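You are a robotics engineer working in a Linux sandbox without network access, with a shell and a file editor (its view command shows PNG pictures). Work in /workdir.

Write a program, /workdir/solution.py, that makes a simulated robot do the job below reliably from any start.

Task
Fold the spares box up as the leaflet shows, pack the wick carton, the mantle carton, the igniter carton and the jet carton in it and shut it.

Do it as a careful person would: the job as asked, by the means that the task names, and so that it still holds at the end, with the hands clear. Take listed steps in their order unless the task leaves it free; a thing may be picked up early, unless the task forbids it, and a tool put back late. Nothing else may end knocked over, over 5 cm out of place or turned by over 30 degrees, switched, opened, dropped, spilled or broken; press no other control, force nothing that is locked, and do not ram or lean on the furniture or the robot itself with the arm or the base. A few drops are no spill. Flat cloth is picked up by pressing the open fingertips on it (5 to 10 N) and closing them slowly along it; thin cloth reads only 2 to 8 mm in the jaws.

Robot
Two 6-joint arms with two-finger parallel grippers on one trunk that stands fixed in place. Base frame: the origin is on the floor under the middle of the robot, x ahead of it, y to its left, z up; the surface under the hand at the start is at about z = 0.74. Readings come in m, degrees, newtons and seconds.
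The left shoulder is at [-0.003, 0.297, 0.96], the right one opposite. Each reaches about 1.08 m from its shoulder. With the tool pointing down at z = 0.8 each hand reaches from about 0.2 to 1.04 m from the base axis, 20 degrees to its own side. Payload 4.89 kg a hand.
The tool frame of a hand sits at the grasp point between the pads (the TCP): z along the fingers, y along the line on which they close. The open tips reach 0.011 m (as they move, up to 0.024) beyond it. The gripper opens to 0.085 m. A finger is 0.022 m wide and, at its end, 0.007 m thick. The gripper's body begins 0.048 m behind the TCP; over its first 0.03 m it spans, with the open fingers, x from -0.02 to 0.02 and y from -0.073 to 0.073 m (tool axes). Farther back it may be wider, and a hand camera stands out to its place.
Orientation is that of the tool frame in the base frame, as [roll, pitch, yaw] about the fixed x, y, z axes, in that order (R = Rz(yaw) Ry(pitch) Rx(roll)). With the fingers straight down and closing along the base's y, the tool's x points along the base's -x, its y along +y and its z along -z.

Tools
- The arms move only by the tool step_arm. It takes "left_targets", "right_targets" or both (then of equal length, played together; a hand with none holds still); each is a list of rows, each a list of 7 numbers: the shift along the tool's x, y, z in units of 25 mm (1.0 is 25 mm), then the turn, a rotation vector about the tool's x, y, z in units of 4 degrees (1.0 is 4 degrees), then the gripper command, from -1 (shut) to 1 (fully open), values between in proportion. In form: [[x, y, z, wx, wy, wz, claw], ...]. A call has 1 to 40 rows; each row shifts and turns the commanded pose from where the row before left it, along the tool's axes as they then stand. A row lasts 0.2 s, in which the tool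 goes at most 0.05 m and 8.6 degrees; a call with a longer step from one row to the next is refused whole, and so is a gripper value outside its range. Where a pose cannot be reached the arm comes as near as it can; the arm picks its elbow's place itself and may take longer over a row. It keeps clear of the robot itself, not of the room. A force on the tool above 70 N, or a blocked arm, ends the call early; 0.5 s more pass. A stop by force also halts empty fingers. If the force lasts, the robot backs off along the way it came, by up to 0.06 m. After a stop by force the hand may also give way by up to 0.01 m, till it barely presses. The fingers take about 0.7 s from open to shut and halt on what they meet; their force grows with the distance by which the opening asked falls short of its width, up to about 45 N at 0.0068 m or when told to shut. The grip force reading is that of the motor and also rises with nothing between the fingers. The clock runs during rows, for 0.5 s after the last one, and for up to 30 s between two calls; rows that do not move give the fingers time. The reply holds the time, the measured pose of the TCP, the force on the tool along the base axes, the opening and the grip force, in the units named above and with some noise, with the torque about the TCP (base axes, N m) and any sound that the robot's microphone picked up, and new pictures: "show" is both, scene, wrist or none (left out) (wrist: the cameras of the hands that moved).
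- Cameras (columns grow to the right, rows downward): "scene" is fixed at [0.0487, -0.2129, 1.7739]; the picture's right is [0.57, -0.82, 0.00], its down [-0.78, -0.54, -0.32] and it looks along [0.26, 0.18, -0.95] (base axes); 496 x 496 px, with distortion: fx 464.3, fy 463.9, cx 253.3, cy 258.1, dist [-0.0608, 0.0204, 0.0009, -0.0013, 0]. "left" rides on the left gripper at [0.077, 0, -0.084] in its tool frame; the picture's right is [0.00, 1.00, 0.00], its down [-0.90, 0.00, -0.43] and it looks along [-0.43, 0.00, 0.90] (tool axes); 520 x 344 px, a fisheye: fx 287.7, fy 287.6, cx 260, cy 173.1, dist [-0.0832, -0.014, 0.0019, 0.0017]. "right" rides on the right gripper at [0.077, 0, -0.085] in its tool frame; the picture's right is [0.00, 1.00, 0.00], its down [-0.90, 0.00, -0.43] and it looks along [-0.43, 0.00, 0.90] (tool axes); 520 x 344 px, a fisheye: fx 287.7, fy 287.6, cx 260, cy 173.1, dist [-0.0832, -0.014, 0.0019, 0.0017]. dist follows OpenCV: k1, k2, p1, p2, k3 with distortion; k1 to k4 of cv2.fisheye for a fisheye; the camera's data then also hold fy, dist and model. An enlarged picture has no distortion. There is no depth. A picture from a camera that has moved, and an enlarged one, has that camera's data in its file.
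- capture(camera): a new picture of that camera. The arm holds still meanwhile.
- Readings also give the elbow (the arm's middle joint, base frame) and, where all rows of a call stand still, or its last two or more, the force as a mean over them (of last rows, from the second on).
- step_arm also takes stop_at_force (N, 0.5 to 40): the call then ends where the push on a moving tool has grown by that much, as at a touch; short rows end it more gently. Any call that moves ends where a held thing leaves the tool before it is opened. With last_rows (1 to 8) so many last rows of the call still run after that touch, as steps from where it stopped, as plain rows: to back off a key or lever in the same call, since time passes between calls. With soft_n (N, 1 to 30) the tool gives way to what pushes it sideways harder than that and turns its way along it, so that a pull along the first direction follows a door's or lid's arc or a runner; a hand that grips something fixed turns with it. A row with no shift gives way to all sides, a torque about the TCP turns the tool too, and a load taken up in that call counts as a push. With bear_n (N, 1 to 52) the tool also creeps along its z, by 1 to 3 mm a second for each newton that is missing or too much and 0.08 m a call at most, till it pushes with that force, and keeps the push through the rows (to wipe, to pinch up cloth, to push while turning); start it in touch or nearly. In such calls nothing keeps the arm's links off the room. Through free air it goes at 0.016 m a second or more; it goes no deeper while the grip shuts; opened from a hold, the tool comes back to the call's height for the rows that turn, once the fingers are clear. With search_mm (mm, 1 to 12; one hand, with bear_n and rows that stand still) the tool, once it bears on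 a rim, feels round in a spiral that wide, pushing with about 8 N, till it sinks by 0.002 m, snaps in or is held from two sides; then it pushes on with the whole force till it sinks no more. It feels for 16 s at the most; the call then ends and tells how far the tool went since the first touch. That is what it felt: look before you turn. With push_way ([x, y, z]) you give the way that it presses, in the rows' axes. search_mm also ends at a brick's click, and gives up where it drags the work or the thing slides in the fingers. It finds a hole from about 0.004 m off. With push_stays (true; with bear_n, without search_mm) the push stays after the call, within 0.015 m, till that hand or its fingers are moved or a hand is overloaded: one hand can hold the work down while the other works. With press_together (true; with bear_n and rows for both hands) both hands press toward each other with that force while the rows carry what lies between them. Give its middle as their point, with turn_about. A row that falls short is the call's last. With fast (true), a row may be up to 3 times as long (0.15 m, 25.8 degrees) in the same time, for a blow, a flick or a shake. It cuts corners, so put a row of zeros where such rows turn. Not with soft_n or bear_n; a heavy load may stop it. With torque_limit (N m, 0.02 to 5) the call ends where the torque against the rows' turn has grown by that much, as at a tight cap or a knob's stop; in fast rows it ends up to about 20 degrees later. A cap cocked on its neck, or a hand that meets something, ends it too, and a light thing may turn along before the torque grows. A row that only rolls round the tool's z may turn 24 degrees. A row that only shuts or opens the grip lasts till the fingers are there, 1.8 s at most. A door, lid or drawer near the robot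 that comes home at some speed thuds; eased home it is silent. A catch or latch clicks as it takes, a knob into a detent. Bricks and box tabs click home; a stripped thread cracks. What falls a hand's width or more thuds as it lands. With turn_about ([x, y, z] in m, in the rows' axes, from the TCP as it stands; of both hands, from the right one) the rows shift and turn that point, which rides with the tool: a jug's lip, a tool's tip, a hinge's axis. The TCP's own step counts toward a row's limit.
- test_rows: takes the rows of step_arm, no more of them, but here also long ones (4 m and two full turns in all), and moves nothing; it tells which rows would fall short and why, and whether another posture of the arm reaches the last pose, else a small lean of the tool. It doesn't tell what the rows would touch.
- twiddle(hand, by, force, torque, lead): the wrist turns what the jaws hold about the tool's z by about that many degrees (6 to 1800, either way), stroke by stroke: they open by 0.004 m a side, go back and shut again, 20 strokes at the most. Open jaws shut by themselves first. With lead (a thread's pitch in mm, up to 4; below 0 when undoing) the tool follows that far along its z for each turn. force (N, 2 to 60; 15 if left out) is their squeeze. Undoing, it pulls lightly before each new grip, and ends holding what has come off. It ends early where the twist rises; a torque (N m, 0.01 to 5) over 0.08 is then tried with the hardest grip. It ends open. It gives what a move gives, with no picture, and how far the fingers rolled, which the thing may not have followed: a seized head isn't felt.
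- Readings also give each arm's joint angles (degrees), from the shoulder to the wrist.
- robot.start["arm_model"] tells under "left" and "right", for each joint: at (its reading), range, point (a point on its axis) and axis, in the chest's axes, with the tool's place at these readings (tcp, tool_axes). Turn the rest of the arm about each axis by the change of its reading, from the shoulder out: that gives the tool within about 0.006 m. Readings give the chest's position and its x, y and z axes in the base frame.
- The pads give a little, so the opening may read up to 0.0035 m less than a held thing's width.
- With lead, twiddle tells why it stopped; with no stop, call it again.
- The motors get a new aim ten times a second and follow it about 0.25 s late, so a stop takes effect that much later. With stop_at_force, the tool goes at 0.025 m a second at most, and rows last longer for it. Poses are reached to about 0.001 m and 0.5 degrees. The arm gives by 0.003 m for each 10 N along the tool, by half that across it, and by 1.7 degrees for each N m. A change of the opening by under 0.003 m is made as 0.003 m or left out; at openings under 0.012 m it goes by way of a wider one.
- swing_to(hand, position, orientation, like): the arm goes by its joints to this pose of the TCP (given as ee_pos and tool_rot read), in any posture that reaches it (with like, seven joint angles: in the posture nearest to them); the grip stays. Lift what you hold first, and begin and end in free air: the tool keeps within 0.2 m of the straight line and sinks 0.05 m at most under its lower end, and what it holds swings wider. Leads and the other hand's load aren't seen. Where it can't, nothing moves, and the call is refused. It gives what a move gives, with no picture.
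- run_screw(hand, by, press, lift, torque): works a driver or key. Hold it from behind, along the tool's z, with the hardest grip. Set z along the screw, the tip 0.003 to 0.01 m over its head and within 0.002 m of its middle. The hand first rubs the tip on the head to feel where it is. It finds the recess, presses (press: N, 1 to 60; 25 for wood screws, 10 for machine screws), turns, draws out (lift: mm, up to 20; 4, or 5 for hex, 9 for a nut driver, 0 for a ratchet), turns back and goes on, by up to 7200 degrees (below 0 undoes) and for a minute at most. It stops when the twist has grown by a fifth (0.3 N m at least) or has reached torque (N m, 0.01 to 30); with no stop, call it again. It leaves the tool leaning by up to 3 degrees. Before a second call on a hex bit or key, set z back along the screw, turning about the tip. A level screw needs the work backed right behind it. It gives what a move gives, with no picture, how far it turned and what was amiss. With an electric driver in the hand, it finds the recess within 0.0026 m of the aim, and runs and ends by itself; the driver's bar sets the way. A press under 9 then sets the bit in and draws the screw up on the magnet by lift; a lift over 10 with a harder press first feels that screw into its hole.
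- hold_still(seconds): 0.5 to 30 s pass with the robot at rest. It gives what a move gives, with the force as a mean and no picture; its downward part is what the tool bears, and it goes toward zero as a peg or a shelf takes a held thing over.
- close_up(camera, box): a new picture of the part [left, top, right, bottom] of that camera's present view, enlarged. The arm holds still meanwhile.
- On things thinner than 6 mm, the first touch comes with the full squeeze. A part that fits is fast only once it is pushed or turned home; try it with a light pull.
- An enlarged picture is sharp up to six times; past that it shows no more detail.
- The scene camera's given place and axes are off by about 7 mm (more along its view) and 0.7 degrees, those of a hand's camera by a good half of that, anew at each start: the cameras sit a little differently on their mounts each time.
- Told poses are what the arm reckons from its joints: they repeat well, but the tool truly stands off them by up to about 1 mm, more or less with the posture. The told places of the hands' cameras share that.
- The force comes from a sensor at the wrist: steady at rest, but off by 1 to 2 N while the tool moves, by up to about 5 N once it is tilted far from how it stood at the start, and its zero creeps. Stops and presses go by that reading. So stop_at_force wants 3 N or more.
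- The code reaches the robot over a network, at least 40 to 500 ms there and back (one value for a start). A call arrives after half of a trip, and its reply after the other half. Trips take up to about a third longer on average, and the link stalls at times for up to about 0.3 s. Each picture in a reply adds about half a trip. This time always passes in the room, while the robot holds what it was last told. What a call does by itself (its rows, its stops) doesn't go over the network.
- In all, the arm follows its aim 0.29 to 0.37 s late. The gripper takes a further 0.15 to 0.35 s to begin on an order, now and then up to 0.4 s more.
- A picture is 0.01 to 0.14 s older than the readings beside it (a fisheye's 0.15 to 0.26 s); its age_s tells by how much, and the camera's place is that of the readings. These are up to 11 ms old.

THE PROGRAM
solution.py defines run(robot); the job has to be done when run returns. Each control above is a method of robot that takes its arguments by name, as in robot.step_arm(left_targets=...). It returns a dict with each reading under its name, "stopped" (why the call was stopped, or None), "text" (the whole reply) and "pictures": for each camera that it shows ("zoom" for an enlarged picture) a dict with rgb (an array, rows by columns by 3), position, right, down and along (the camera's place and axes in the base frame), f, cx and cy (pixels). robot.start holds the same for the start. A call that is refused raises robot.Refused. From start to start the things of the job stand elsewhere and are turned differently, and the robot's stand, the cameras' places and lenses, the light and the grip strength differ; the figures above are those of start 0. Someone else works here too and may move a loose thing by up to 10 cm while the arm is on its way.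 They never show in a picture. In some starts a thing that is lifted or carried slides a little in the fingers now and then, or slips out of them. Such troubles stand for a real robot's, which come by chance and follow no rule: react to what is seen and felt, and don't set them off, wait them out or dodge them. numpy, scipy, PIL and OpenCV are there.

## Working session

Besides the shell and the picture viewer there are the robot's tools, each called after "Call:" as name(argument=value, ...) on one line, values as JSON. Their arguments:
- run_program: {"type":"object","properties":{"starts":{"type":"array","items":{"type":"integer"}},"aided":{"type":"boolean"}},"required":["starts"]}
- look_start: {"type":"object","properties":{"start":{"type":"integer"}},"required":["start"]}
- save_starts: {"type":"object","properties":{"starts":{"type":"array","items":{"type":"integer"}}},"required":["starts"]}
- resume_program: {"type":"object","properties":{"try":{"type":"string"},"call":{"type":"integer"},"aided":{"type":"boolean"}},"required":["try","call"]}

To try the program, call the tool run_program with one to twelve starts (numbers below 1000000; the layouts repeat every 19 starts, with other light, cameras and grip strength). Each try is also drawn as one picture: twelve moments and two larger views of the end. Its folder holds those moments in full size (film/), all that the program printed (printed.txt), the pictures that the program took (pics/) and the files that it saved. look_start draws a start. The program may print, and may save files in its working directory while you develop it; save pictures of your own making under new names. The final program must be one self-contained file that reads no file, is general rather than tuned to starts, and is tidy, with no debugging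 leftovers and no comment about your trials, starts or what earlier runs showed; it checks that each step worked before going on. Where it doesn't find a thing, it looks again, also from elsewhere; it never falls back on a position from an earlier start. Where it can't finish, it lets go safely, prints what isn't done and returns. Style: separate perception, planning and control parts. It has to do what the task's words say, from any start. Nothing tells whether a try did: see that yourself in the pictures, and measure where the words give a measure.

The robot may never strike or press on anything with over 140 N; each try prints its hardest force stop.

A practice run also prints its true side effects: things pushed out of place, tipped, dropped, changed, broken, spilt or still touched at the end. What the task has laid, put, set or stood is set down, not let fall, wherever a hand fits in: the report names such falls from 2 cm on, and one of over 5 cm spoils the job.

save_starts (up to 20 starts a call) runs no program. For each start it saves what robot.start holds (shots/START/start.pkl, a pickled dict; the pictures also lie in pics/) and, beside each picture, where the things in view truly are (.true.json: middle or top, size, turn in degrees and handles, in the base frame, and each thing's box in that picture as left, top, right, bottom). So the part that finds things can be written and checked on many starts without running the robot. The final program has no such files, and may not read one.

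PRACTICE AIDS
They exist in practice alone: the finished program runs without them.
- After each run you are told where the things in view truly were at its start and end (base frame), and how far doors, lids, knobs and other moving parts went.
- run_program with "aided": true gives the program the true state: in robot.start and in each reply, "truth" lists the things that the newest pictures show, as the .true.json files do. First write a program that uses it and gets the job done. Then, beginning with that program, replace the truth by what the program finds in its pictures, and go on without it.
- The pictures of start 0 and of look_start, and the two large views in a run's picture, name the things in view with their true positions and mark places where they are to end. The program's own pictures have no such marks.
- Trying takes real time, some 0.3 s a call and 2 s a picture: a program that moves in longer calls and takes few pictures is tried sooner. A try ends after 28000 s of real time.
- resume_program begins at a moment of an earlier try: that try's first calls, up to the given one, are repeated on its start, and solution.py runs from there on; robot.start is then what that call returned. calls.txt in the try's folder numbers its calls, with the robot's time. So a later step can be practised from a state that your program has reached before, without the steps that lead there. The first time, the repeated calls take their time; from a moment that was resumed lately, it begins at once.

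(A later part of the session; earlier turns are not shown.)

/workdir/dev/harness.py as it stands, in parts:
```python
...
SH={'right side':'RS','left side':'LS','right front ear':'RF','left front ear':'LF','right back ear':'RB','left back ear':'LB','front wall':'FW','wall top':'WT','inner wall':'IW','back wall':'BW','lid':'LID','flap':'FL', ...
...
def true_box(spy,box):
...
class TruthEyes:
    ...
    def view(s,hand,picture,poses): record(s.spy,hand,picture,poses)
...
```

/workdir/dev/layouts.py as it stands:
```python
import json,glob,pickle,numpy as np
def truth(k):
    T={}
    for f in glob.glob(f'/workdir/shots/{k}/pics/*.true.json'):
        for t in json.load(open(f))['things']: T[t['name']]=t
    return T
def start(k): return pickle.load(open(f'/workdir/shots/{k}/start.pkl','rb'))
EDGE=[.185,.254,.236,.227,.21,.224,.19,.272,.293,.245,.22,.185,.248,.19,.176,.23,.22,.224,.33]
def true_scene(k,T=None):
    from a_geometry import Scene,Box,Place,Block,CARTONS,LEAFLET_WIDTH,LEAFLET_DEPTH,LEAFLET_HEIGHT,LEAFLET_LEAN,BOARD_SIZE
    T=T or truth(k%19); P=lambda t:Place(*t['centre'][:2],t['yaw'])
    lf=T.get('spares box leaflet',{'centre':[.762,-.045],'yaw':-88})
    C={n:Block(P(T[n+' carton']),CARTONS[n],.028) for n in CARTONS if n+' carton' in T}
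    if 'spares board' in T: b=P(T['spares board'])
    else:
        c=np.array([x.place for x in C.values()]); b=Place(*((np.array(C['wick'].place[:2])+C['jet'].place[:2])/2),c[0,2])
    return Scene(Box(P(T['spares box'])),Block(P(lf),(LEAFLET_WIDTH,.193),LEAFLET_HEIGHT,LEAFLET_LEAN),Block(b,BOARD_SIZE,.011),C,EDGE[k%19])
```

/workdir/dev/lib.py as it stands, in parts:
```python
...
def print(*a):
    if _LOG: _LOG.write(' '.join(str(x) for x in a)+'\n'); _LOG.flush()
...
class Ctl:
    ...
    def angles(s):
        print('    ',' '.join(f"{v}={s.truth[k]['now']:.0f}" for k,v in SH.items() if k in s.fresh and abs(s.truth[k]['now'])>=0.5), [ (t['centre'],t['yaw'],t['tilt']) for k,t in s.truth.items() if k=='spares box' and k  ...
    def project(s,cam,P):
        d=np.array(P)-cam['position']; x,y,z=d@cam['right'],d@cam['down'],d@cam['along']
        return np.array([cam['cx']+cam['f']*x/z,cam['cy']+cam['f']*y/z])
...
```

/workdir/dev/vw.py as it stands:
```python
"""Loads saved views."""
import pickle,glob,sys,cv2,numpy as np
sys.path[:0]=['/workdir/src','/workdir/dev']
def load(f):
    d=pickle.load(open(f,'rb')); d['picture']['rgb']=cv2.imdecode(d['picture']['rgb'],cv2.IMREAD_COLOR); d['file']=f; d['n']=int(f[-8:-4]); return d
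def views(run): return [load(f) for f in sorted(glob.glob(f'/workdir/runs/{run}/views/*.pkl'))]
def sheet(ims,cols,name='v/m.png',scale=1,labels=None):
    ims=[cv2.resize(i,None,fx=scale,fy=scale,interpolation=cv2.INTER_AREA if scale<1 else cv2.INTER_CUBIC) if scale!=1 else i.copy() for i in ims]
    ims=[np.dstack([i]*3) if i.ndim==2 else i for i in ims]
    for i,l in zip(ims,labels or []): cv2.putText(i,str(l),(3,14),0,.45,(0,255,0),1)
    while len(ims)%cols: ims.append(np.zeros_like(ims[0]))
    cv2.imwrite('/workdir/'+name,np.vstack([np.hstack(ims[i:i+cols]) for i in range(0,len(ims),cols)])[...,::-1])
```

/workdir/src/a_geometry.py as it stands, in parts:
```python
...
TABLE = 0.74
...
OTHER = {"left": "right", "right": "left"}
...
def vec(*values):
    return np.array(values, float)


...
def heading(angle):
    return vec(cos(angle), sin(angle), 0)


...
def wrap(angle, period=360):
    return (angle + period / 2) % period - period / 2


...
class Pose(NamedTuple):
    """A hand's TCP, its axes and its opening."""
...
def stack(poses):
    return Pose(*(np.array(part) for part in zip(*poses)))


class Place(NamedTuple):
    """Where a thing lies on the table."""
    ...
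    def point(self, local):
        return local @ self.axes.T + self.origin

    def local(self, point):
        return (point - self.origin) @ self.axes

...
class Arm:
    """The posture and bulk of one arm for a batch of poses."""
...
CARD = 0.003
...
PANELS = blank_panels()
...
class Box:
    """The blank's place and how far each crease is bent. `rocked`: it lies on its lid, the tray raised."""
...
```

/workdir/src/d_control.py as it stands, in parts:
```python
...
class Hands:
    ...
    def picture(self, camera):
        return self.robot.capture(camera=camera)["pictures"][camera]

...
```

View /workdir/v/m.png

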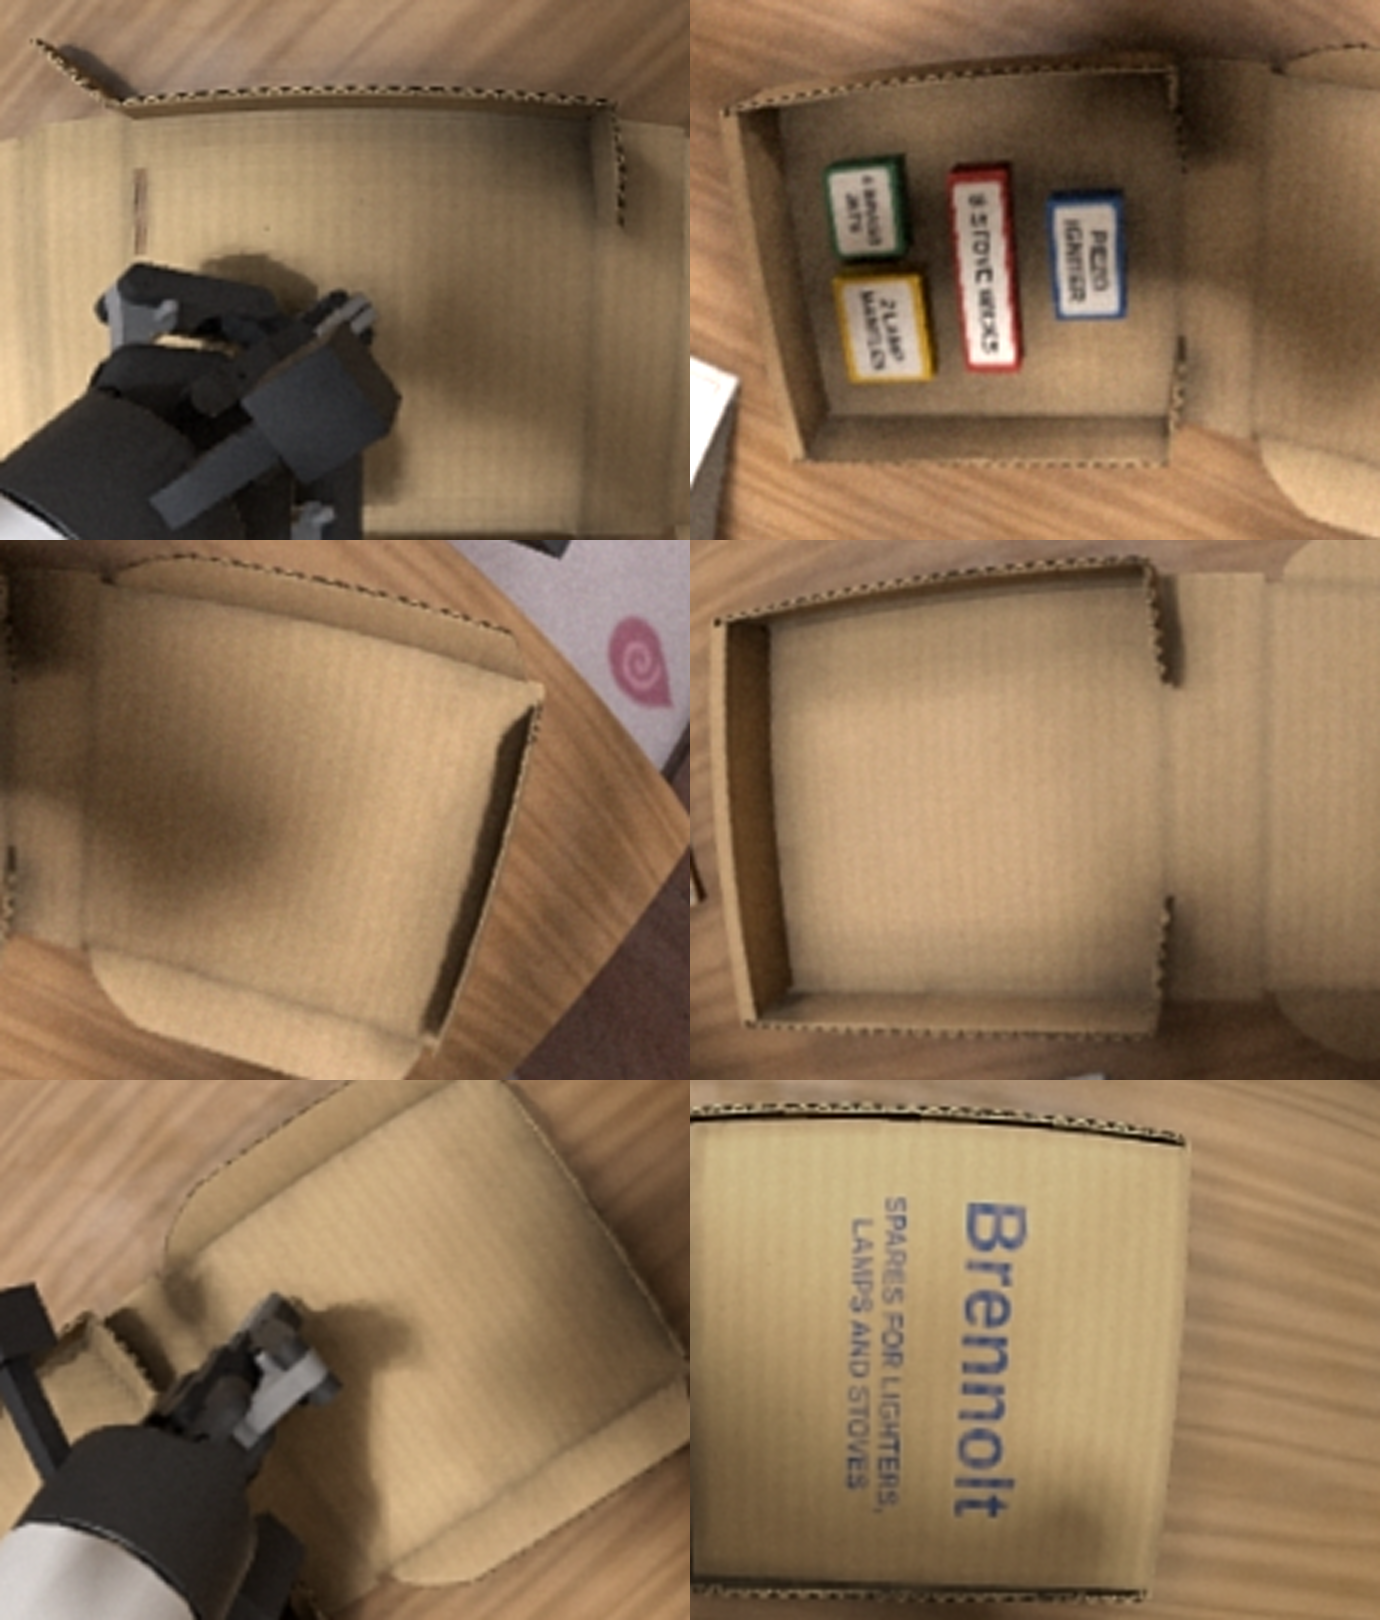

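```bash
cd /workdir; cat > /tmp/col.py <<'E'
import sys; sys.path[:0]=['dev','src']
from vw import *; import layouts,cam
from a_geometry import *
def ab(pic,P):
    q=cam.project(pic,P); ok=(q[:,0]>30)&(q[:,0]<490)&(q[:,1]>3)&(q[:,1]<205)&((P-pic['position'])@pic['along']>0)
    if ok.sum()<3: return None
    c=pic['rgb'][q[ok,1].round().astype(int),q[ok,0].round().astype(int)].astype(float)+2
    return np.median(np.log(c[:,1]/c[:,0])),np.median(np.log(c[:,2]/c[:,1])),np.median(c[:,0])
g=lambda xs,ys,z:np.array([(x,y,z) for x in np.linspace(*xs,9) for y in np.linspace(*ys,9)])
def row(tag,pic,sc):
    o=tag
    lf=g((-.2,.2),(0,.1),0); lf=np.c_[lf[:,0],-.0965+lf[:,1]*np.tan(np.radians(26))*1,lf[:,1]]
    for n,P in (('card',sc.box.place.point(g((-.08,.08),(-.17,.3),.003))),('wood',g((.3,.55),(-.42,-.36),.74)),('wood2',sc.box.place.point(g((-.08,.08),(.37,.42),0))),('board',sc.board.place.point(g((.055,.065),(-.14,.14),.011))),('leaf',sc.leaflet.place.point(lf))):
        r=ab(pic,P); o+=f' {n} '+('      -          ' if r is None else '%5.2f %5.2f %3d  '%r)
    print(o)
for k in range(19):
    S=layouts.start(k); sc=layouts.true_scene(k)
    for h in ('left','right'): row(f'{k:2d}{h[0]}',S['pictures'][h],sc)
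for run,k in (('041_start1',1),('042_start6',6),('042_start11',11),('042_start14',14)):
    for v in views(run)[:4]: row(f'{k:2d}{v["hand"][0]}',v['picture'],layouts.true_scene(k))
E
python /tmp/col.py
```

```text
 0l card -0.21 -0.25 171   wood -0.31 -0.27 137   wood2       -           board -0.06 -0.01 146   leaf -0.10 -0.04 158  
 0r card -0.19 -0.25 207   wood -0.24 -0.23 160   wood2       -           board -0.03 -0.02 171   leaf -0.08 -0.06 184  
 1l card -0.13 -0.20 222   wood       -           wood2 -0.26 -0.31 121   board       -           leaf -0.01 -0.01 249  
 1r card -0.12 -0.19 207   wood -0.20 -0.21 164   wood2       -           board  0.03  0.04 182   leaf -0.00  0.00 243  
 2l card -0.13 -0.25 200   wood       -           wood2 -0.25 -0.35  91   board  0.02 -0.02 179   leaf -0.01 -0.03 228  
 2r card       -           wood -0.26 -0.29 159   wood2       -           board -0.02 -0.03 170   leaf -0.06 -0.06 188  
 3l card -0.15 -0.30 205   wood       -           wood2 -0.28 -0.40 103   board  0.00 -0.06 181   leaf -0.03 -0.07 208  
 3r card -0.16 -0.28 208   wood -0.08  0.00 145   wood2       -           board -0.09 -0.13 182   leaf -0.04 -0.06 217  
 4l card -0.16 -0.26 180   wood       -           wood2 -0.28 -0.34  96   board  0.00 -0.01 165   leaf -0.04 -0.04 207  
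 4r card -0.19 -0.27 235   wood -0.26 -0.30 180   wood2       -           board -0.03 -0.04 203   leaf -0.06 -0.06 244  
 5l card -0.15 -0.22 255   wood       -           wood2       -           board -0.00  0.00 219   leaf -0.05 -0.03 219  
 5r card -0.15 -0.23 181   wood -0.05  0.05 144   wood2       -           board  0.01  0.00 162   leaf -0.13 -0.14 160  
 6l card       -           wood       -           wood2       -           board       -           leaf -0.09 -0.08 224  
 6r card -0.20 -0.26 198   wood -0.13  0.02 137   wood2       -           board -0.05 -0.02 170   leaf -0.08 -0.04 208  
 7l card -0.19 -0.29 190   wood       -           wood2 -0.32 -0.39 103   board -0.04 -0.04 168   leaf -0.10 -0.08 163  
 7r card -0.20 -0.29 244   wood -0.27 -0.32 178   wood2       -           board -0.05 -0.06 214   leaf -0.25 -0.27 205  
 8l card -0.25 -0.37 165   wood       -           wood2 -0.34 -0.43 151   board -0.08 -0.10 187   leaf -0.13 -0.14 174  
 8r card -0.22 -0.31 236   wood -0.32 -0.36 166   wood2       -           board -0.11 -0.11 206   leaf -0.10 -0.10 222  
 9l card -0.22 -0.27 182   wood       -           wood2 -0.31 -0.33 163   board -0.05 -0.01 195   leaf -0.10 -0.04 204  
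 9r card -0.16 -0.20 256   wood -0.09  0.05 163   wood2       -           board       -           leaf -0.09 -0.03 222  
10l card -0.19 -0.30 208   wood       -           wood2       -           board -0.04 -0.07 222   leaf -0.08 -0.09 240  
10r card       -           wood -0.31 -0.34 161   wood2       -           board -0.06 -0.07 213   leaf -0.12 -0.14 223  
11l card -0.17 -0.29 200   wood       -           wood2       -           board -0.05 -0.08 178   leaf -0.04 -0.06 211  
11r card -0.13 -0.27 214   wood -0.08 -0.03 127   wood2       -           board  0.01 -0.05 185   leaf -0.00 -0.05 211  
12l card -0.19 -0.29 197   wood -0.30 -0.35 145   wood2 -0.32 -0.38 109   board -0.03 -0.04 181   leaf -0.09 -0.09 198  
12r card -0.19 -0.28 210   wood -0.25 -0.29 154   wood2       -           board -0.03 -0.07 180   leaf -0.15 -0.19 188  
13l card       -           wood       -           wood2 -0.28 -0.33 115   board       -           leaf -0.02 -0.02 255  
13r card       -           wood -0.26 -0.25 190   wood2       -           board       -           leaf -0.07 -0.08 233  
14l card -0.15 -0.26 163   wood       -           wood2 -0.27 -0.34  93   board  0.01 -0.01 142   leaf -0.02 -0.03 187  
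14r card -0.19 -0.27 180   wood -0.12  0.00 125   wood2       -           board -0.03 -0.02 169   leaf -0.07 -0.05 203  
15l card -0.23 -0.30 194   wood       -           wood2 -0.32 -0.36 164   board -0.09 -0.07 214   leaf -0.21 -0.18 208  
15r card -0.17 -0.28 216   wood -0.25 -0.32 169   wood2       -           board       -           leaf -0.04 -0.06 230  
16l card -0.17 -0.25 236   wood       -           wood2 -0.29 -0.33 137   board -0.02 -0.02 207   leaf -0.03 -0.02 226  
16r card       -           wood -0.15  0.00 175   wood2       -           board -0.07 -0.05 211   leaf -0.10 -0.06 219  
17l card -0.20 -0.30 194   wood -0.29 -0.19 155   wood2       -           board -0.06 -0.07 175   leaf -0.18 -0.20 188  
17r card -0.17 -0.27 234   wood -0.12 -0.07 180   wood2       -           board -0.04 -0.05 181   leaf -0.14 -0.14 208  
18l card -0.15 -0.29 249   wood       -           wood2 -0.29 -0.41 114   board -0.05 -0.08 233   leaf -0.04 -0.08 233  
18r card -0.21 -0.32 240   wood -0.18 -0.08 147   wood2       -           board       -           leaf -0.10 -0.11 235  
 1r card -0.12 -0.19 228   wood -0.21 -0.24 163   wood2       -           board  0.02  0.03 173   leaf       -          
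 1r card -0.11 -0.18 228   wood -0.21 -0.27 175   wood2 -0.21 -0.27 181   board  0.01  0.02 161   leaf -0.02 -0.01 208  
 1l card -0.12 -0.20 241   wood       -           wood2 -0.25 -0.30 153   board  0.02  0.02 210   leaf       -          
 1l card -0.11 -0.20 218   wood       -           wood2 -0.28 -0.33 105   board       -           leaf       -          
 6r card -0.15 -0.23 248   wood -0.14 -0.01 158   wood2       -           board -0.04 -0.02 224   leaf -0.06 -0.05 240  
 6r card -0.11 -0.21 253   wood -0.11  0.02 195   wood2 -0.27 -0.29 220   board -0.04 -0.02 236   leaf -0.11 -0.07 195  
 6l card -0.15 -0.24 248   wood       -           wood2 -0.33 -0.34 141   board -0.05 -0.04 244   leaf -0.07 -0.06 251  
 6l card -0.09 -0.24 256   wood       -           wood2 -0.32 -0.34 165   board  0.00  0.00 257   leaf       -          
11r card -0.12 -0.26 230   wood -0.08 -0.03 140   wood2       -           board -0.00 -0.06 203   leaf -0.02 -0.06 220  
11r card -0.11 -0.26 223   wood -0.05 -0.02 162   wood2 -0.23 -0.37 179   board  0.00 -0.05 195   leaf -0.05 -0.09 181  
11l card -0.16 -0.28 214   wood       -           wood2 -0.30 -0.39 135   board -0.03 -0.06 197   leaf -0.07 -0.09 206  
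11l card -0.15 -0.28 206   wood       -           wood2 -0.30 -0.39 131   board -0.03 -0.06 199   leaf       -          
14r card -0.19 -0.27 191   wood -0.12 -0.02 134   wood2       -           board -0.03 -0.03 179   leaf -0.10 -0.08 185  
14r card -0.19 -0.26 202   wood -0.10  0.01 160   wood2       -           board -0.03 -0.03 187   leaf -0.11 -0.10 165  
14l card -0.15 -0.26 181   wood       -           wood2 -0.27 -0.33 112   board  0.01 -0.01 174   leaf -0.04 -0.05 190  
14l card -0.15 -0.26 184   wood       -           wood2       -           board  0.01 -0.01 166   leaf       -          
```

```bash
cd /workdir; cat > src/b_perception.py <<'E'
from a_geometry import *  # DEV


# ======================================================================================
# Perception, 1: pictures, and searching them for a shape
# ======================================================================================

def sample(image, pixels):
    """The image's values at the pixels (column, row); NaN outside it."""
    flat = pixels.reshape(-1, 2).astype(np.float32)
    padded = np.resize(flat, (len(flat) // 1000 + 1, 1000, 2))
    values = cv2.remap(image, padded, None, cv2.INTER_LINEAR, borderValue=np.nan)
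    return values.ravel()[:len(flat)].reshape(pixels.shape[:-1])


class View:
    """A picture of a hand's camera as maps of colour ratios, which shadows hardly change. NaN marks the unseen."""

    def __init__(self, hand, picture, poses, mount):
        self.hand, self.mount = hand, mount
        self.told_eye = np.array(picture["position"])
        self.told_axes = np.array([picture[axis] for axis in ("right", "down", "along")])
        self.focus, self.centre = vec(picture["f"], picture["fy"]), vec(picture["cx"], picture["cy"])
        self.distortion = picture["dist"]
        rgb = cv2.GaussianBlur(picture["rgb"].astype(np.float32), (0, 0), .6)
        unseen = self.covered(rgb.shape[:2], poses) | (cv2.erode(rgb.max(-1), np.ones((5, 5))) < 4)
        self.red, self.green, self.blue = np.where(unseen, np.nan, np.log(np.moveaxis(rgb, -1, 0) + 3))
        self.light = (self.red + self.green) / 2
        self.warmth = self.red - self.blue
        brown = self.warmth > max(.2, .45 * np.nanpercentile(self.warmth, 80))
        self.brown = np.where(unseen, np.nan, brown).astype(np.float32)
        tint = self.green - self.red + .15 * self.warmth
        self.tint = np.where(cv2.erode(brown.astype(np.uint8), np.ones((3, 3))), tint, np.nan)

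    @property
    def eye(self):
        return self.told_eye + self.mount[:3] @ self.told_axes

    def project(self, points):
        """The pixels of points in the base frame."""
        axes = Rotation.from_rotvec(self.mount[3:], degrees=True).as_matrix() @ self.told_axes
        rays = (points - self.eye) @ axes.T
        radius = np.hypot(rays[..., 0], rays[..., 1]) + 1e-9
        angle = np.arctan2(radius, rays[..., 2])
        bent = angle * np.polyval([*self.distortion[::-1], 1], np.minimum(angle, 1.4) ** 2)
        return self.centre + self.focus * rays[..., :2] * (bent / radius)[..., None]

    def covered(self, shape, poses):
        """The pixels behind the robot's own arms."""
        mask = np.zeros(shape, np.uint8)
        own, other = Arm(self.hand, poses[self.hand]), Arm(OTHER[self.hand], poses[OTHER[self.hand]])
        for *centre, radius in np.r_[own.hand, other.spheres]:
            ray = centre - self.eye
            distance = np.linalg.norm(ray)
            if distance > radius + .02 and ray @ self.told_axes[2] > .25 * distance:
                across = np.linalg.svd(ray[None])[2][1:]
                ring = np.array([heading(angle)[:2] for angle in range(0, 360, 30)]) @ across
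                rim = self.project(centre + ring * (1.1 * radius + .002))
                cv2.fillConvexPoly(mask, np.clip(rim, -2000, 2000).astype(np.int32), 1)
        return mask > 0


def grid(*axes):
    return np.stack(np.meshgrid(*axes, indexing="ij"), -1).reshape(-1, len(axes))


def at_places(places, points):
    """Points given in a thing's own frame, for each of many places (rows of x, y, yaw)."""
    R = Rotation.from_euler("z", places[:, 2:], degrees=True).as_matrix()
    return points @ np.swapaxes(R, 1, 2) + np.c_[places[:, :2], np.full(len(places), TABLE)][:, None]


def search(images, inner, outer, places, spread):
    """Places at which the images are high at the inner points and low at the outer ones, best first, and their scores.

    The images come as pairs of a view and one of its maps. The best of the given places are improved on by
    random steps that start as wide as `spread`.
    """
    def scores(candidates):
        points = at_places(candidates, np.array([inner, outer]).reshape(-1, 3))
        values = np.array([sample(image, view.project(points)) for view, image in images])
        steps = values[..., :len(inner)] - values[..., len(inner):]
        return (np.nansum(steps, 0) / np.maximum(np.isfinite(steps).sum(0), 1)).mean(-1)

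    random = np.random.default_rng(0)
    first = np.concatenate([scores(part) for part in np.array_split(places, len(places) // 2000 + 1)])
    best = places[np.argsort(-first)[:12]]
    for scale in .75 ** np.arange(9):
        tries = best[:, None] + random.normal(size=(len(best), 25, 3)) * spread * scale * (np.arange(25) > 0)[:, None]
        values = scores(tries.reshape(-1, 3)).reshape(len(best), -1)
        best, score = tries[np.arange(len(best)), values.argmax(1)], values.max(1)
    order = np.argsort(-score)
    return [Place(*place) for place in best[order]], score[order]


# ======================================================================================
# Perception, 2: the box's edges
# ======================================================================================

BLANK_CORNER = vec(-.14, -.195)


def blank_map():
    """The flat blank at half a millimetre a pixel: the number of the panel at each pixel, or -1."""
    numbers = np.full((1110, 560), -1, np.int32)
    for number, panel in enumerate(PANELS.values()):
        cv2.fillPoly(numbers, [np.round((panel.outline - BLANK_CORNER) * 2000).astype(np.int32)], number)
    return numbers


BLANK_MAP = blank_map()


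def panel_number(points):
    cells = np.clip(np.round((points[..., :2] - BLANK_CORNER) * 2000), 0, vec(*BLANK_MAP.shape[::-1]) - 1).astype(int)
    return BLANK_MAP[cells[..., 1], cells[..., 0]]


class Edges(NamedTuple):
    """Short pieces of the panels' outlines, in the flat blank's frame."""
    panel: np.ndarray       # its number
    middle: np.ndarray
    span: np.ndarray        # from one end to the other
    outward: np.ndarray
    fluted: np.ndarray      # a cut edge, which shows the card's flutes; else a crease or a mere outline

    def chosen(self, which):
        return Edges(*(part[which] for part in self))


def blank_edges():
    pieces, names = [], list(PANELS)
    for number, panel in enumerate(PANELS.values()):
        corners = np.c_[panel.outline, np.full(len(panel.outline), CARD / 2)]
        for start, end in zip(corners, np.roll(corners, 1, 0)):
            length = np.linalg.norm(end - start)
            count, normal = max(round(length / .02), int(length > .009)), np.cross(end - start, Z) / length
            for middle in start + (end - start) * (np.arange(count)[:, None] + .5) / max(count, 1):
                outward = -normal if panel_number(middle + .001 * normal) == number else normal
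                beyond = panel_number(middle + .001 * outward)
                if beyond < 0 or names[beyond] == panel.parent:
                    pieces.append((number, middle, (end - start) / count, outward, beyond < 0))
    return Edges(*map(np.array, zip(*pieces)))


EDGES = blank_edges()


def frames_in_base(box):
    R, t = map(np.array, zip(*(box.frames()[name] for name in PANELS))) if False else map(np.array, zip(*map(box.frames().get, PANELS)))
    return box.place.axes @ R, box.place.point(t)


def carried(frames, panel, points, shift=1):
    """Points (or with shift 0, directions) of the flat blank, carried along with their panels."""
    return np.einsum("nij,nj->ni", frames[0][panel], points) + shift * frames[1][panel]


def first_hit(frames, eye, points):
    """How far along the ray from the eye to each point the card is first met: 1 at the point, inf if never."""
    R, t = frames
    start, rays = np.einsum("pji,pj->pi", R, eye - t)[:, None], (points - eye) @ R
    share = (CARD / 2 - start[..., 2]) / np.where(rays[..., 2] == 0, 1e-9, rays[..., 2])
    hits = panel_number(start + share[..., None] * rays) == np.arange(len(R))[:, None]
    return np.where(hits & (share > 0), share, np.inf).min(0)


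def visible_edges(box, eye):
    """The pieces that an eye sees as fluted bands or as the card's outline; `outward` then points across the sight."""
    frames = frames_in_base(box)
    points = carried(frames, EDGES.panel, EDGES.middle)
    sight = np.einsum("nji,nj->ni", frames[0][EDGES.panel], eye - points)
    sight /= np.linalg.norm(sight, axis=1, keepdims=True)
    across = np.cross(EDGES.span, sight)
    foreshortening = np.linalg.norm(across, axis=1) / np.linalg.norm(EDGES.span, axis=1)
    across /= np.linalg.norm(across, axis=1, keepdims=True)
    probe = carried(frames, EDGES.panel, across, 0)
    free = [np.isinf(first_hit(frames, eye, points + side * .0045 * probe)) for side in (1, -1)]
    across[free[1]] *= -1
    facing = np.sum(EDGES.outward * sight, -1)
    fluted = EDGES.fluted & (facing > .5) & (first_hit(frames, eye, points) > .99)
    bulge = np.where(EDGES.fluted[:, None], np.sign(across) * Z, across) * CARD / 2
    edges = Edges(EDGES.panel, EDGES.middle + bulge * ~fluted[:, None], EDGES.span, across, fluted)
    return edges.chosen((fluted | (free[0] != free[1])) & (foreshortening > .5))


def evidence(view, box, edges, reach):
    """Each piece's pixel and normal, offsets along that normal, and how well an edge shows at each (0 to 1, or NaN)."""
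    frames = frames_in_base(box)
    pixel, *ends, beside = (view.project(carried(frames, edges.panel, edges.middle + by))
                            for by in (0, edges.span / 2, -edges.span / 2, edges.outward * .003))
    span = ends[0] - ends[1]
    normal = span[:, ::-1] * vec(1, -1) / np.linalg.norm(span, axis=1, keepdims=True)
    normal *= np.sign(np.sum(normal * (beside - pixel), -1, keepdims=True))
    offsets = np.arange(-reach - 3.5, reach + 3.6, .5)
    strips = (pixel[:, None, None] + offsets[:, None, None] * normal[:, None, None]
              + np.linspace(-.47, .47, 14)[:, None] * span[:, None, None])
    tint, light = sample(view.tint, strips).mean(-1), sample(view.light, strips)
    step = (tint[:, 4:-10] - tint[:, 10:-4]) / .05
    flutes = np.abs(light[..., :-4] - 2 * light[..., 2:-2] + light[..., 4:]).mean(-1)
    flutes = (flutes[:, :-2] + flutes[:, 1:-1] + flutes[:, 2:]) / 3
    ridge = (flutes[:, 6:-6] - (flutes[:, :-12] + flutes[:, 12:]) / 2) / .15
    strength = np.maximum(np.where(edges.fluted[:, None], ridge, step), 0)
    return pixel, normal, offsets[7:-7], strength ** 2 / (strength ** 2 + .3)
E
cat > /tmp/t1.py <<'E'
import sys,os; sys.path[:0]=['/workdir/dev','/workdir/src']; os.chdir('/tmp')
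from vw import *; from b_perception import *; import harness
class S: pass
def truebox(v):
    s=S(); s.fresh={t:x for t,x in v['truth'].items()}; g=v['guess']; return harness.true_box(s,Box(Place(*g[0]),dict(g[1]),g[2]))
def mk(v,m=None): return View(v['hand'],v['picture'],{h:Pose(*p) for h,p in v['poses'].items()},np.zeros(6) if m is None else m)
def draw(v,view,box,k=2,reach=6):
    im=v['picture']['rgb'].copy(); im[np.isnan(view.light)]//=3; im=cv2.resize(im,None,fx=k,fy=k,interpolation=cv2.INTER_CUBIC)
    e=visible_edges(box,view.eye); p,n,o,E=evidence(view,box,e,reach); c=lambda q:tuple(((q+.5)*k-.5).round().astype(int))
    for i in range(len(p)):
        t=n[i][::-1]*[1,-1]*4; cv2.line(im,c(p[i]-t),c(p[i]+t),(0,255,255) if e.fluted[i] else (0,0,255),1)
        if np.nanmax(np.r_[E[i],0])>.1: j=np.nanargmax(E[i]); cv2.circle(im,c(p[i]+o[j]*n[i]),2,(0,255,0) if E[i,j]>.5 else (255,0,0),-1)
    return im
if __name__=='__main__':
    ims=[]
    for run,n in (('042_start14',15),('042_start14',99),('042_start14',232),('042_start14',306)):
        v=load(f'/workdir/runs/{run}/views/{n:04d}.pkl'); ims.append(draw(v,mk(v),truebox(v)))
    sheet(ims,2,scale=.8)
E
python /tmp/t1.py; cp /tmp/t1.py dev/pv.py
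```

```text
(no output)
```

View /workdir/v/m.png

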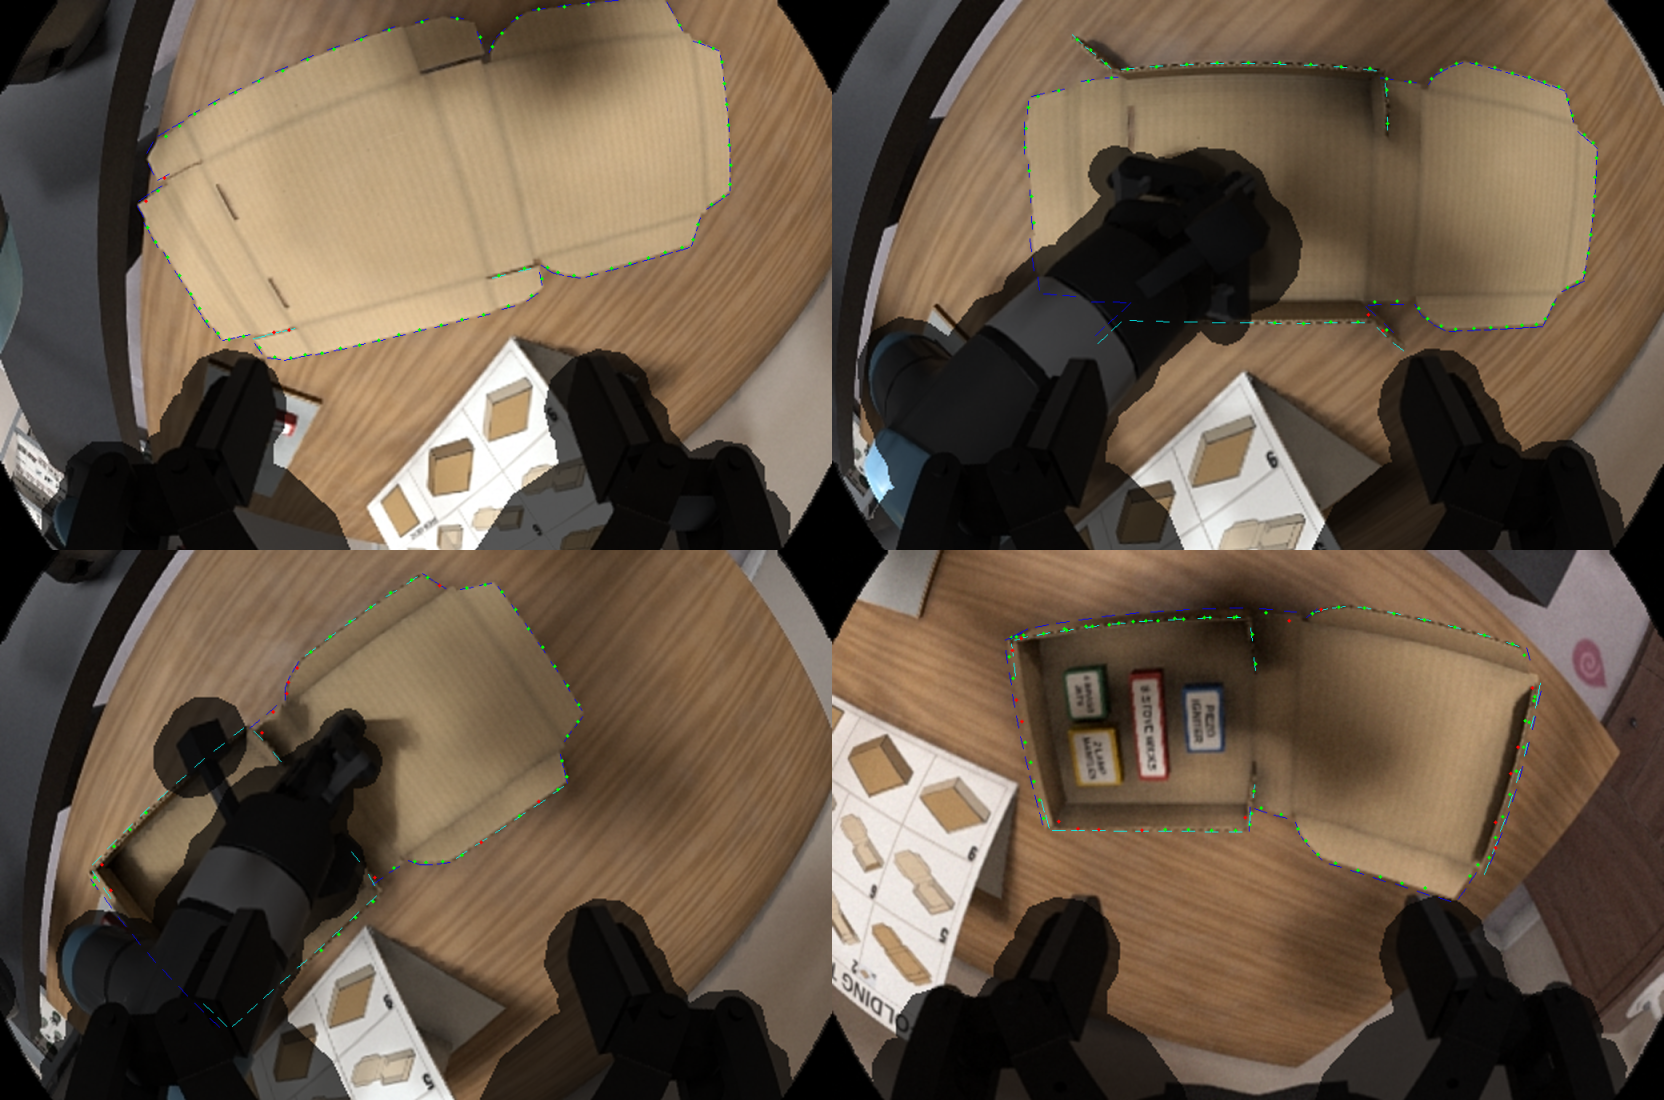

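```bash
cd /workdir; python - <<'E'
s=open('src/b_perception.py').read()
s=s.replace("""    R, t = map(np.array, zip(*(box.frames()[name] for name in PANELS))) if False else map(np.array, zip(*map(box.frames().get, PANELS)))
""","""    R, t = map(np.array, zip(*map(box.frames().get, PANELS)))
""")
s+='''

def support(views, box):
    """How many pieces show where the box would have them, and how many could be seen."""
    shown = np.concatenate([evidence(view, box, visible_edges(box, view.eye), 1)[3].max(1) for view in views])
    return np.nansum(shown), np.isfinite(shown).sum()


def align(views, box, panels, reach, calibrate=False):
    """Draws the box's place and these panels' angles, and the cameras' mounts too if asked, onto the edges seen."""
    mounts = list({view.hand: view.mount for view in views}.values()) if calibrate else []
    start = np.concatenate([box.place, [box.angles[name] for name in panels], *mounts])
    doubts = np.concatenate([(.01, .01, 3), [3] * len(panels), *[(.003, .003, .003, .4, .4, .4)] * len(mounts)])
    expected = np.where(np.arange(len(start)) < 3 + len(panels), start, 0)

    def adopt(values):
        for mount, part in zip(mounts, values[3 + len(panels):].reshape(-1, 6)):
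            mount[:] = part
        return replace(box, place=Place(*values[:3])).bent(dict(zip(panels, values[3:])))

    def pixels(values):
        frames = frames_in_base(adopt(values))
        return np.concatenate([view.project(carried(frames, e.panel, e.middle)) for view, e in zip(views, edges)])

    values = start
    for width in (reach, 3):
        now = adopt(values)
        edges = [visible_edges(now, view.eye) for view in views]
        pixel, normal, offsets, strength = zip(*(evidence(view, now, e, width) for view, e in zip(views, edges)))
        pixel, normal, offsets, strength = np.concatenate(pixel), np.concatenate(normal), offsets[0], np.concatenate(strength)
        strength = np.nan_to_num(strength)
        slopes = np.stack([np.sum((pixels(values + .01 * step) - pixel) * normal, 1) / .01 for step in np.diag(doubts)], 1)
        change = np.zeros(len(values))
        if width > 3:
            shifts = grid(*[np.linspace(-1.2, 1.2, 17)] * 3)
            cells = np.clip(np.round((shifts @ slopes[:, :3].T + width) * 2), 0, len(offsets) - 1).astype(int)
            change[:3] = shifts[strength[np.arange(len(strength)), cells].sum(1).argmax()]
        for tolerance in (3, 2.5, 2, 1.5, 1.5, 1, 1, 1):
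            pull = strength ** 4 * np.exp(-.5 * ((offsets - (slopes @ change)[:, None]) / tolerance) ** 2)
            target = pull @ offsets / (pull.sum(1) + 1e-9)
            weight = pull.max(1) ** .5 / .7 ** 2
            change = np.linalg.solve(slopes.T * weight @ slopes + np.eye(len(values)),
                                     slopes.T * weight @ target + (expected - values) / doubts)
        values = values + change * doubts
    return adopt(values)


def scan_angle(view, box, name, angles):
    """The box with that panel at whichever of the angles agrees best with the picture."""
    boxes = [box.bent({name: angle}) for angle in angles]
    scores = [shown - .3 * seen for shown, seen in (support([view], candidate) for candidate in boxes)]
    return boxes[np.argmax(scores - .005 * np.abs(angles - box.angles[name]))]


def search_box(views, box, places, spread):
    """The box at the best of the places to which a search over the whole outline leads."""
    edges = visible_edges(box, views[0].eye)
    edges, frames = edges.chosen(~edges.fluted), frames_in_base(replace(box, place=Place(0, 0, 0)))
    inner, outer = (carried(frames, edges.panel, edges.middle + by * edges.outward) - TABLE * Z for by in (-.008, .008))
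    found, _ = search([(view, view.tint) for view in views], inner, outer, places, spread)
    distinct = [place for i, place in enumerate(found)
                if all(np.any(np.abs(vec(*place) - earlier) > (.01, .01, 3)) for earlier in found[:i])]
    return max((align(views, replace(box, place=place), (), 12) for place in distinct[:3]),
               key=lambda candidate: support(views, candidate)[0])
'''
open('src/b_perception.py','w').write(s)
E
cat > /tmp/t2.py <<'E'
import sys,time; sys.path[:0]=['/workdir/dev']
from pv import *
import layouts
def err(b,t): d=t.place.local(b.place.origin); return '%5.1f %5.1f %5.2f'%(d[0]*1000,d[1]*1000,wrap(b.place.yaw-t.place.yaw))
M={}
for run in ('041_start1','042_start6','042_start11','042_start14'):
    V=[v for v in views(run) if v['step'].startswith('find')]; m={h:np.zeros(6) for h in HANDS}; W=[mk(v,m[v['hand']]) for v in V]
    T=truebox(V[4]); t=time.time()
    b=search_box(W[:3],Box(Place(.45,.2,0)),grid(np.arange(.25,.65,.02),np.arange(-.05,.45,.02),np.arange(-180,180,8.)),vec(.01,.01,4))
    print(run,len(W),err(b,T),support(W,b),round(time.time()-t,1)); t=time.time()
    for i in range(2):
        b=align(W,b,(),8,True); print('   ',err(b,T),support(W,b),round(time.time()-t,1),{h:(np.round(x[:3]*1000,1).tolist(),np.round(x[3:],2).tolist()) for h,x in m.items()})
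    print('    per view',[err(align([w],b,(),4),T) for w in W]); M[run]=m
pickle.dump(M,open('/tmp/mounts.pkl','wb'))
E
python /tmp/t2.py
```

```text
041_start1 11   4.6  -0.5  0.24 (np.float32(414.6128), np.int64(738)) 1.0
     -0.1  -0.1 -0.11 (np.float32(567.9561), np.int64(734)) 0.2 {'left': ([1.6, 2.2, 1.7], [0.12, -0.25, 0.19]), 'right': ([0.7, -4.0, -3.5], [-0.11, 0.09, -0.02])}
     -0.1  -0.2 -0.11 (np.float32(567.9564), np.int64(734)) 0.3 {'left': ([1.6, 2.2, 1.7], [0.12, -0.25, 0.19]), 'right': ([0.7, -4.0, -3.5], [-0.11, 0.09, -0.02])}
    per view ['  0.0   1.1 -0.10', '  0.1  -0.3 -0.10', ' -0.0  -0.3 -0.10', '  0.1   0.3 -0.04', ' -0.0  -0.1 -0.15', '  0.4  -0.2 -0.18', ' -0.2   0.4 -0.08', '  0.1  -0.5 -0.08', ' -0.4  -1.2 -0.10', ' -0.7  -0.6 -0.25', ' -0.2  -0.5 -0.10']
042_start6 10   1.6  -0.8  0.01 (np.float32(321.27927), np.int64(515)) 0.8
     -0.5   0.4 -0.09 (np.float32(403.29163), np.int64(490)) 0.1 {'left': ([-1.7, 1.5, -9.3], [0.16, -0.3, -0.39]), 'right': ([1.7, -1.1, -0.6], [-0.2, -0.06, 0.04])}
     -0.5   0.4 -0.09 (np.float32(402.3662), np.int64(489)) 0.3 {'left': ([-1.7, 1.4, -9.3], [0.17, -0.3, -0.39]), 'right': ([1.7, -1.1, -0.6], [-0.2, -0.06, 0.04])}
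    per view [' -0.5   1.7  0.01', ' -0.4   0.6 -0.09', ' -0.8   0.7 -0.11', ' -1.4   0.3 -0.20', ' -2.1  -0.7 -0.80', ' -0.9  -0.8 -0.25', '  0.6  -0.1  0.15', ' -0.5   0.8 -0.14', ' -0.7   0.6 -0.03', ' -0.2   0.5 -0.09']
042_start11 8  -4.1   1.5 -0.15 (np.float32(336.42828), np.int64(463)) 0.8
     -0.0   0.6 -0.17 (np.float32(378.85803), np.int64(463)) 0.1 {'left': ([-0.8, 1.5, 5.6], [0.09, 0.16, -0.03]), 'right': ([0.2, 3.7, 1.6], [0.07, -0.09, -0.05])}
     -0.0   0.6 -0.17 (np.float32(378.8633), np.int64(463)) 0.2 {'left': ([-0.8, 1.5, 5.6], [0.08, 0.16, -0.03]), 'right': ([0.2, 3.7, 1.7], [0.07, -0.09, -0.05])}
    per view ['  0.1   2.4 -0.21', ' -0.1   0.5 -0.15', '  0.2   0.2 -0.11', '  0.0   0.5 -0.15', '  0.1   0.5 -0.15', ' -0.3  -0.0 -0.29', ' -0.1   0.3 -0.12', ' -0.0   1.3 -0.27']
042_start14 8   0.2  -1.4  0.11 (np.float32(349.565), np.int64(465)) 0.8
     -0.2   0.1 -0.05 (np.float32(364.28278), np.int64(478)) 0.1 {'left': ([-1.0, -1.5, -2.3], [0.32, 0.09, -0.38]), 'right': ([0.3, 1.8, -4.7], [0.02, -0.01, 0.02])}
     -0.2   0.1 -0.05 (np.float32(364.3191), np.int64(478)) 0.2 {'left': ([-1.0, -1.6, -2.3], [0.33, 0.09, -0.38]), 'right': ([0.3, 1.9, -4.7], [0.01, -0.01, 0.02])}
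    per view [' -1.0   0.8 -0.17', '  0.0   0.4 -0.03', ' -0.3  -0.3 -0.06', ' -0.3  -0.4 -0.03', '  0.0   0.1 -0.03', ' -0.3   0.1 -0.05', ' -0.2   0.2 -0.08', '  0.1   0.5  0.02']
```

```bash
cd /workdir; cat > /tmp/t3.py <<'E'
import sys,time; sys.path[:0]=['/workdir/dev']
from pv import *
from harness import SH
M=pickle.load(open('/tmp/mounts.pkl','rb')); rng=np.random.default_rng(0)
def err(b,t): d=t.place.local(b.place.origin); return '%5.1f %5.1f %5.2f'%(d[0]*1000,d[1]*1000,wrap(b.place.yaw-t.place.yaw))
for run in sys.argv[1:]:
    for v in views(run):
        if 'look' not in v['caller']: continue
        w=mk(v,M[run][v['hand']]); T=truebox(v); g=v['guess']; b=Box(Place(*(np.array(g[0])+rng.normal(size=3)*(.003,.003,.7))),dict(g[1]),g[2]); t=time.time()
        free=[n for n in PANELS if abs(b.angles[n])>10]
        b=align([w],b,free,12); s=support([w],b)
        o=' '.join(f'{SH[n]}{b.angles[n]-T.angles[n]:+.0f}' for n in free if abs(b.angles[n]-T.angles[n])>2.5)
        print(v['n'],v['hand'][0],v['step'][-12:],err(b,T),'%.2f/%d'%(s[0]/s[1],s[1]),o)
E
python /tmp/t3.py 042_start14 042_start11 042_start6
```

```text
32 r e right side   1.0   0.5  0.06 0.78/52 
45 r e right side   1.1   1.2  0.05 0.75/62 RB+4
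50 r he left side   1.9   1.3  0.17 0.76/76 RF+4
58 r he left side   1.4   1.2  0.10 0.75/84 
68 l he left side  -0.0   0.2  0.03 0.77/66 
82 l he left side  -0.3  -0.1 -0.04 0.72/77 LF+7
92 l eft back ear  -0.2  -0.2 -0.05 0.71/81 
99 l eft back ear  -0.7  -0.1 -0.10 0.80/69 
106 l ght back ear   0.1   0.1  0.01 0.81/69 
110 r ft front ear   1.0   1.6  0.07 0.75/85 
118 r ft front ear   0.3   0.4  0.09 0.77/77 
127 r ft front ear   0.6   0.1  0.09 0.79/59 
134 r ft front ear   0.4   0.5  0.05 0.77/59 
141 r ht front ear   0.9   0.5  0.00 0.75/57 
165 r e front wall   2.2  -0.0  0.23 0.63/38 WT-4 IW+5
170 r and the flap   0.4  -0.9 -0.04 0.60/81 RF-3
178 r and the flap  -0.3   1.0 -0.31 0.71/77 RS-3
187 r and the flap   0.9   0.5  0.04 0.74/64 
197 r and the flap   0.8  -0.2  0.03 0.64/69 LF-3 RF-3
208 l and the flap   0.8   0.3  0.04 0.70/46 
220 l and the flap  -0.2  -0.4  0.06 0.69/45 
232 l and the flap  -0.4  -0.0  0.02 0.67/46 
244 l and the flap   0.1  -0.5  0.27 0.54/48 
256 r and the flap   0.7   0.2  0.10 0.61/73 BW-3
298 r shut the lid   0.5   0.3 -0.02 0.59/75 
306 r shut the lid   4.4   0.8  0.61 0.60/89 LS-7 LW-5 RS+4
308 r shut the lid   4.8   0.7  0.58 0.64/88 FL+4 LS-7 LW-5 RS+4
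332 r shut the lid  -0.1 -34.5  0.17 0.23/55 LW+3 RB-7 RW+3
31 l e right side   0.1   1.3 -0.03 0.82/63 
43 l e right side  -0.8   1.5 -0.15 0.75/64 RF+5
47 l he left side  -0.2   0.9 -0.10 0.80/76 
55 l he left side  -0.1   1.3 -0.19 0.77/84 
65 l he left side  -0.0   1.3 -0.08 0.78/66 
79 l he left side   0.4   1.2  0.20 0.75/72 LS-3 LF+15
89 l eft back ear   0.2   0.9  0.08 0.78/70 LS-3
96 l eft back ear   0.0   1.4 -0.12 0.78/67 LF+8
103 l ght back ear   0.0   1.3 -0.08 0.83/67 
108 l ft front ear  -0.2   1.2 -0.04 0.76/85 LF+8
116 l ft front ear  -0.4   1.3 -0.14 0.79/85 LF+4
125 r ft front ear  -1.0  -0.7 -0.21 0.83/67 
132 r ft front ear  -0.0   0.8 -0.22 0.81/64 
139 r ht front ear  -0.1   0.9 -0.16 0.83/63 
164 r e front wall  -0.1   0.3  0.03 0.65/34 WT-4 IW+5
169 r and the flap  -0.3   0.8 -0.02 0.79/72 
177 r and the flap  -0.1   0.7 -0.06 0.79/72 
186 r and the flap   0.0   0.6 -0.12 0.78/65 
196 r and the flap  -0.2   0.2 -0.41 0.56/75 WT+4 IW+3
207 l and the flap  -0.7   1.5 -0.18 0.72/46 
220 l and the flap  -0.1   1.1 -0.07 0.66/48 
232 l and the flap  -0.7   1.2 -0.14 0.63/46 
244 l and the flap  -0.2   0.6  0.07 0.49/49 
256 r and the flap  -0.5   1.0 -0.11 0.65/77 FL+5 RW+3
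298 r shut the lid  -0.6   0.5 -0.20 0.63/76 FL+4 RW+3
306 r shut the lid  -0.5   0.5 -0.13 0.69/72 FL+3
308 r shut the lid  -0.3   0.3 -0.07 0.69/71 FL+3
332 r shut the lid  -0.1  -2.2  0.13 0.61/45 LW+3 RB-7 RW+3
35 l e right side  -1.3   1.0 -0.25 0.85/57 
47 l e right side  -0.8   0.5 -0.17 0.75/47 RF+5 RB+4
62 l he left side  -1.6   0.4 -0.37 0.73/73 LF+8
66 r eft back ear  -0.8   0.8 -0.07 0.68/90 RS-3
74 r eft back ear  -0.1   0.8  0.16 0.78/70 
82 l eft back ear  -0.7   0.3 -0.26 0.86/58 
89 l eft back ear  -0.7   0.4 -0.25 0.86/58 
96 l ght back ear   0.2   0.1 -0.12 0.82/57 
108 r ft front ear  -0.1  -0.2  0.15 0.64/53 
115 r ft front ear  -0.8  -0.8 -0.03 0.72/58 
122 r ht front ear  -0.9  -0.6  0.01 0.68/54 
```

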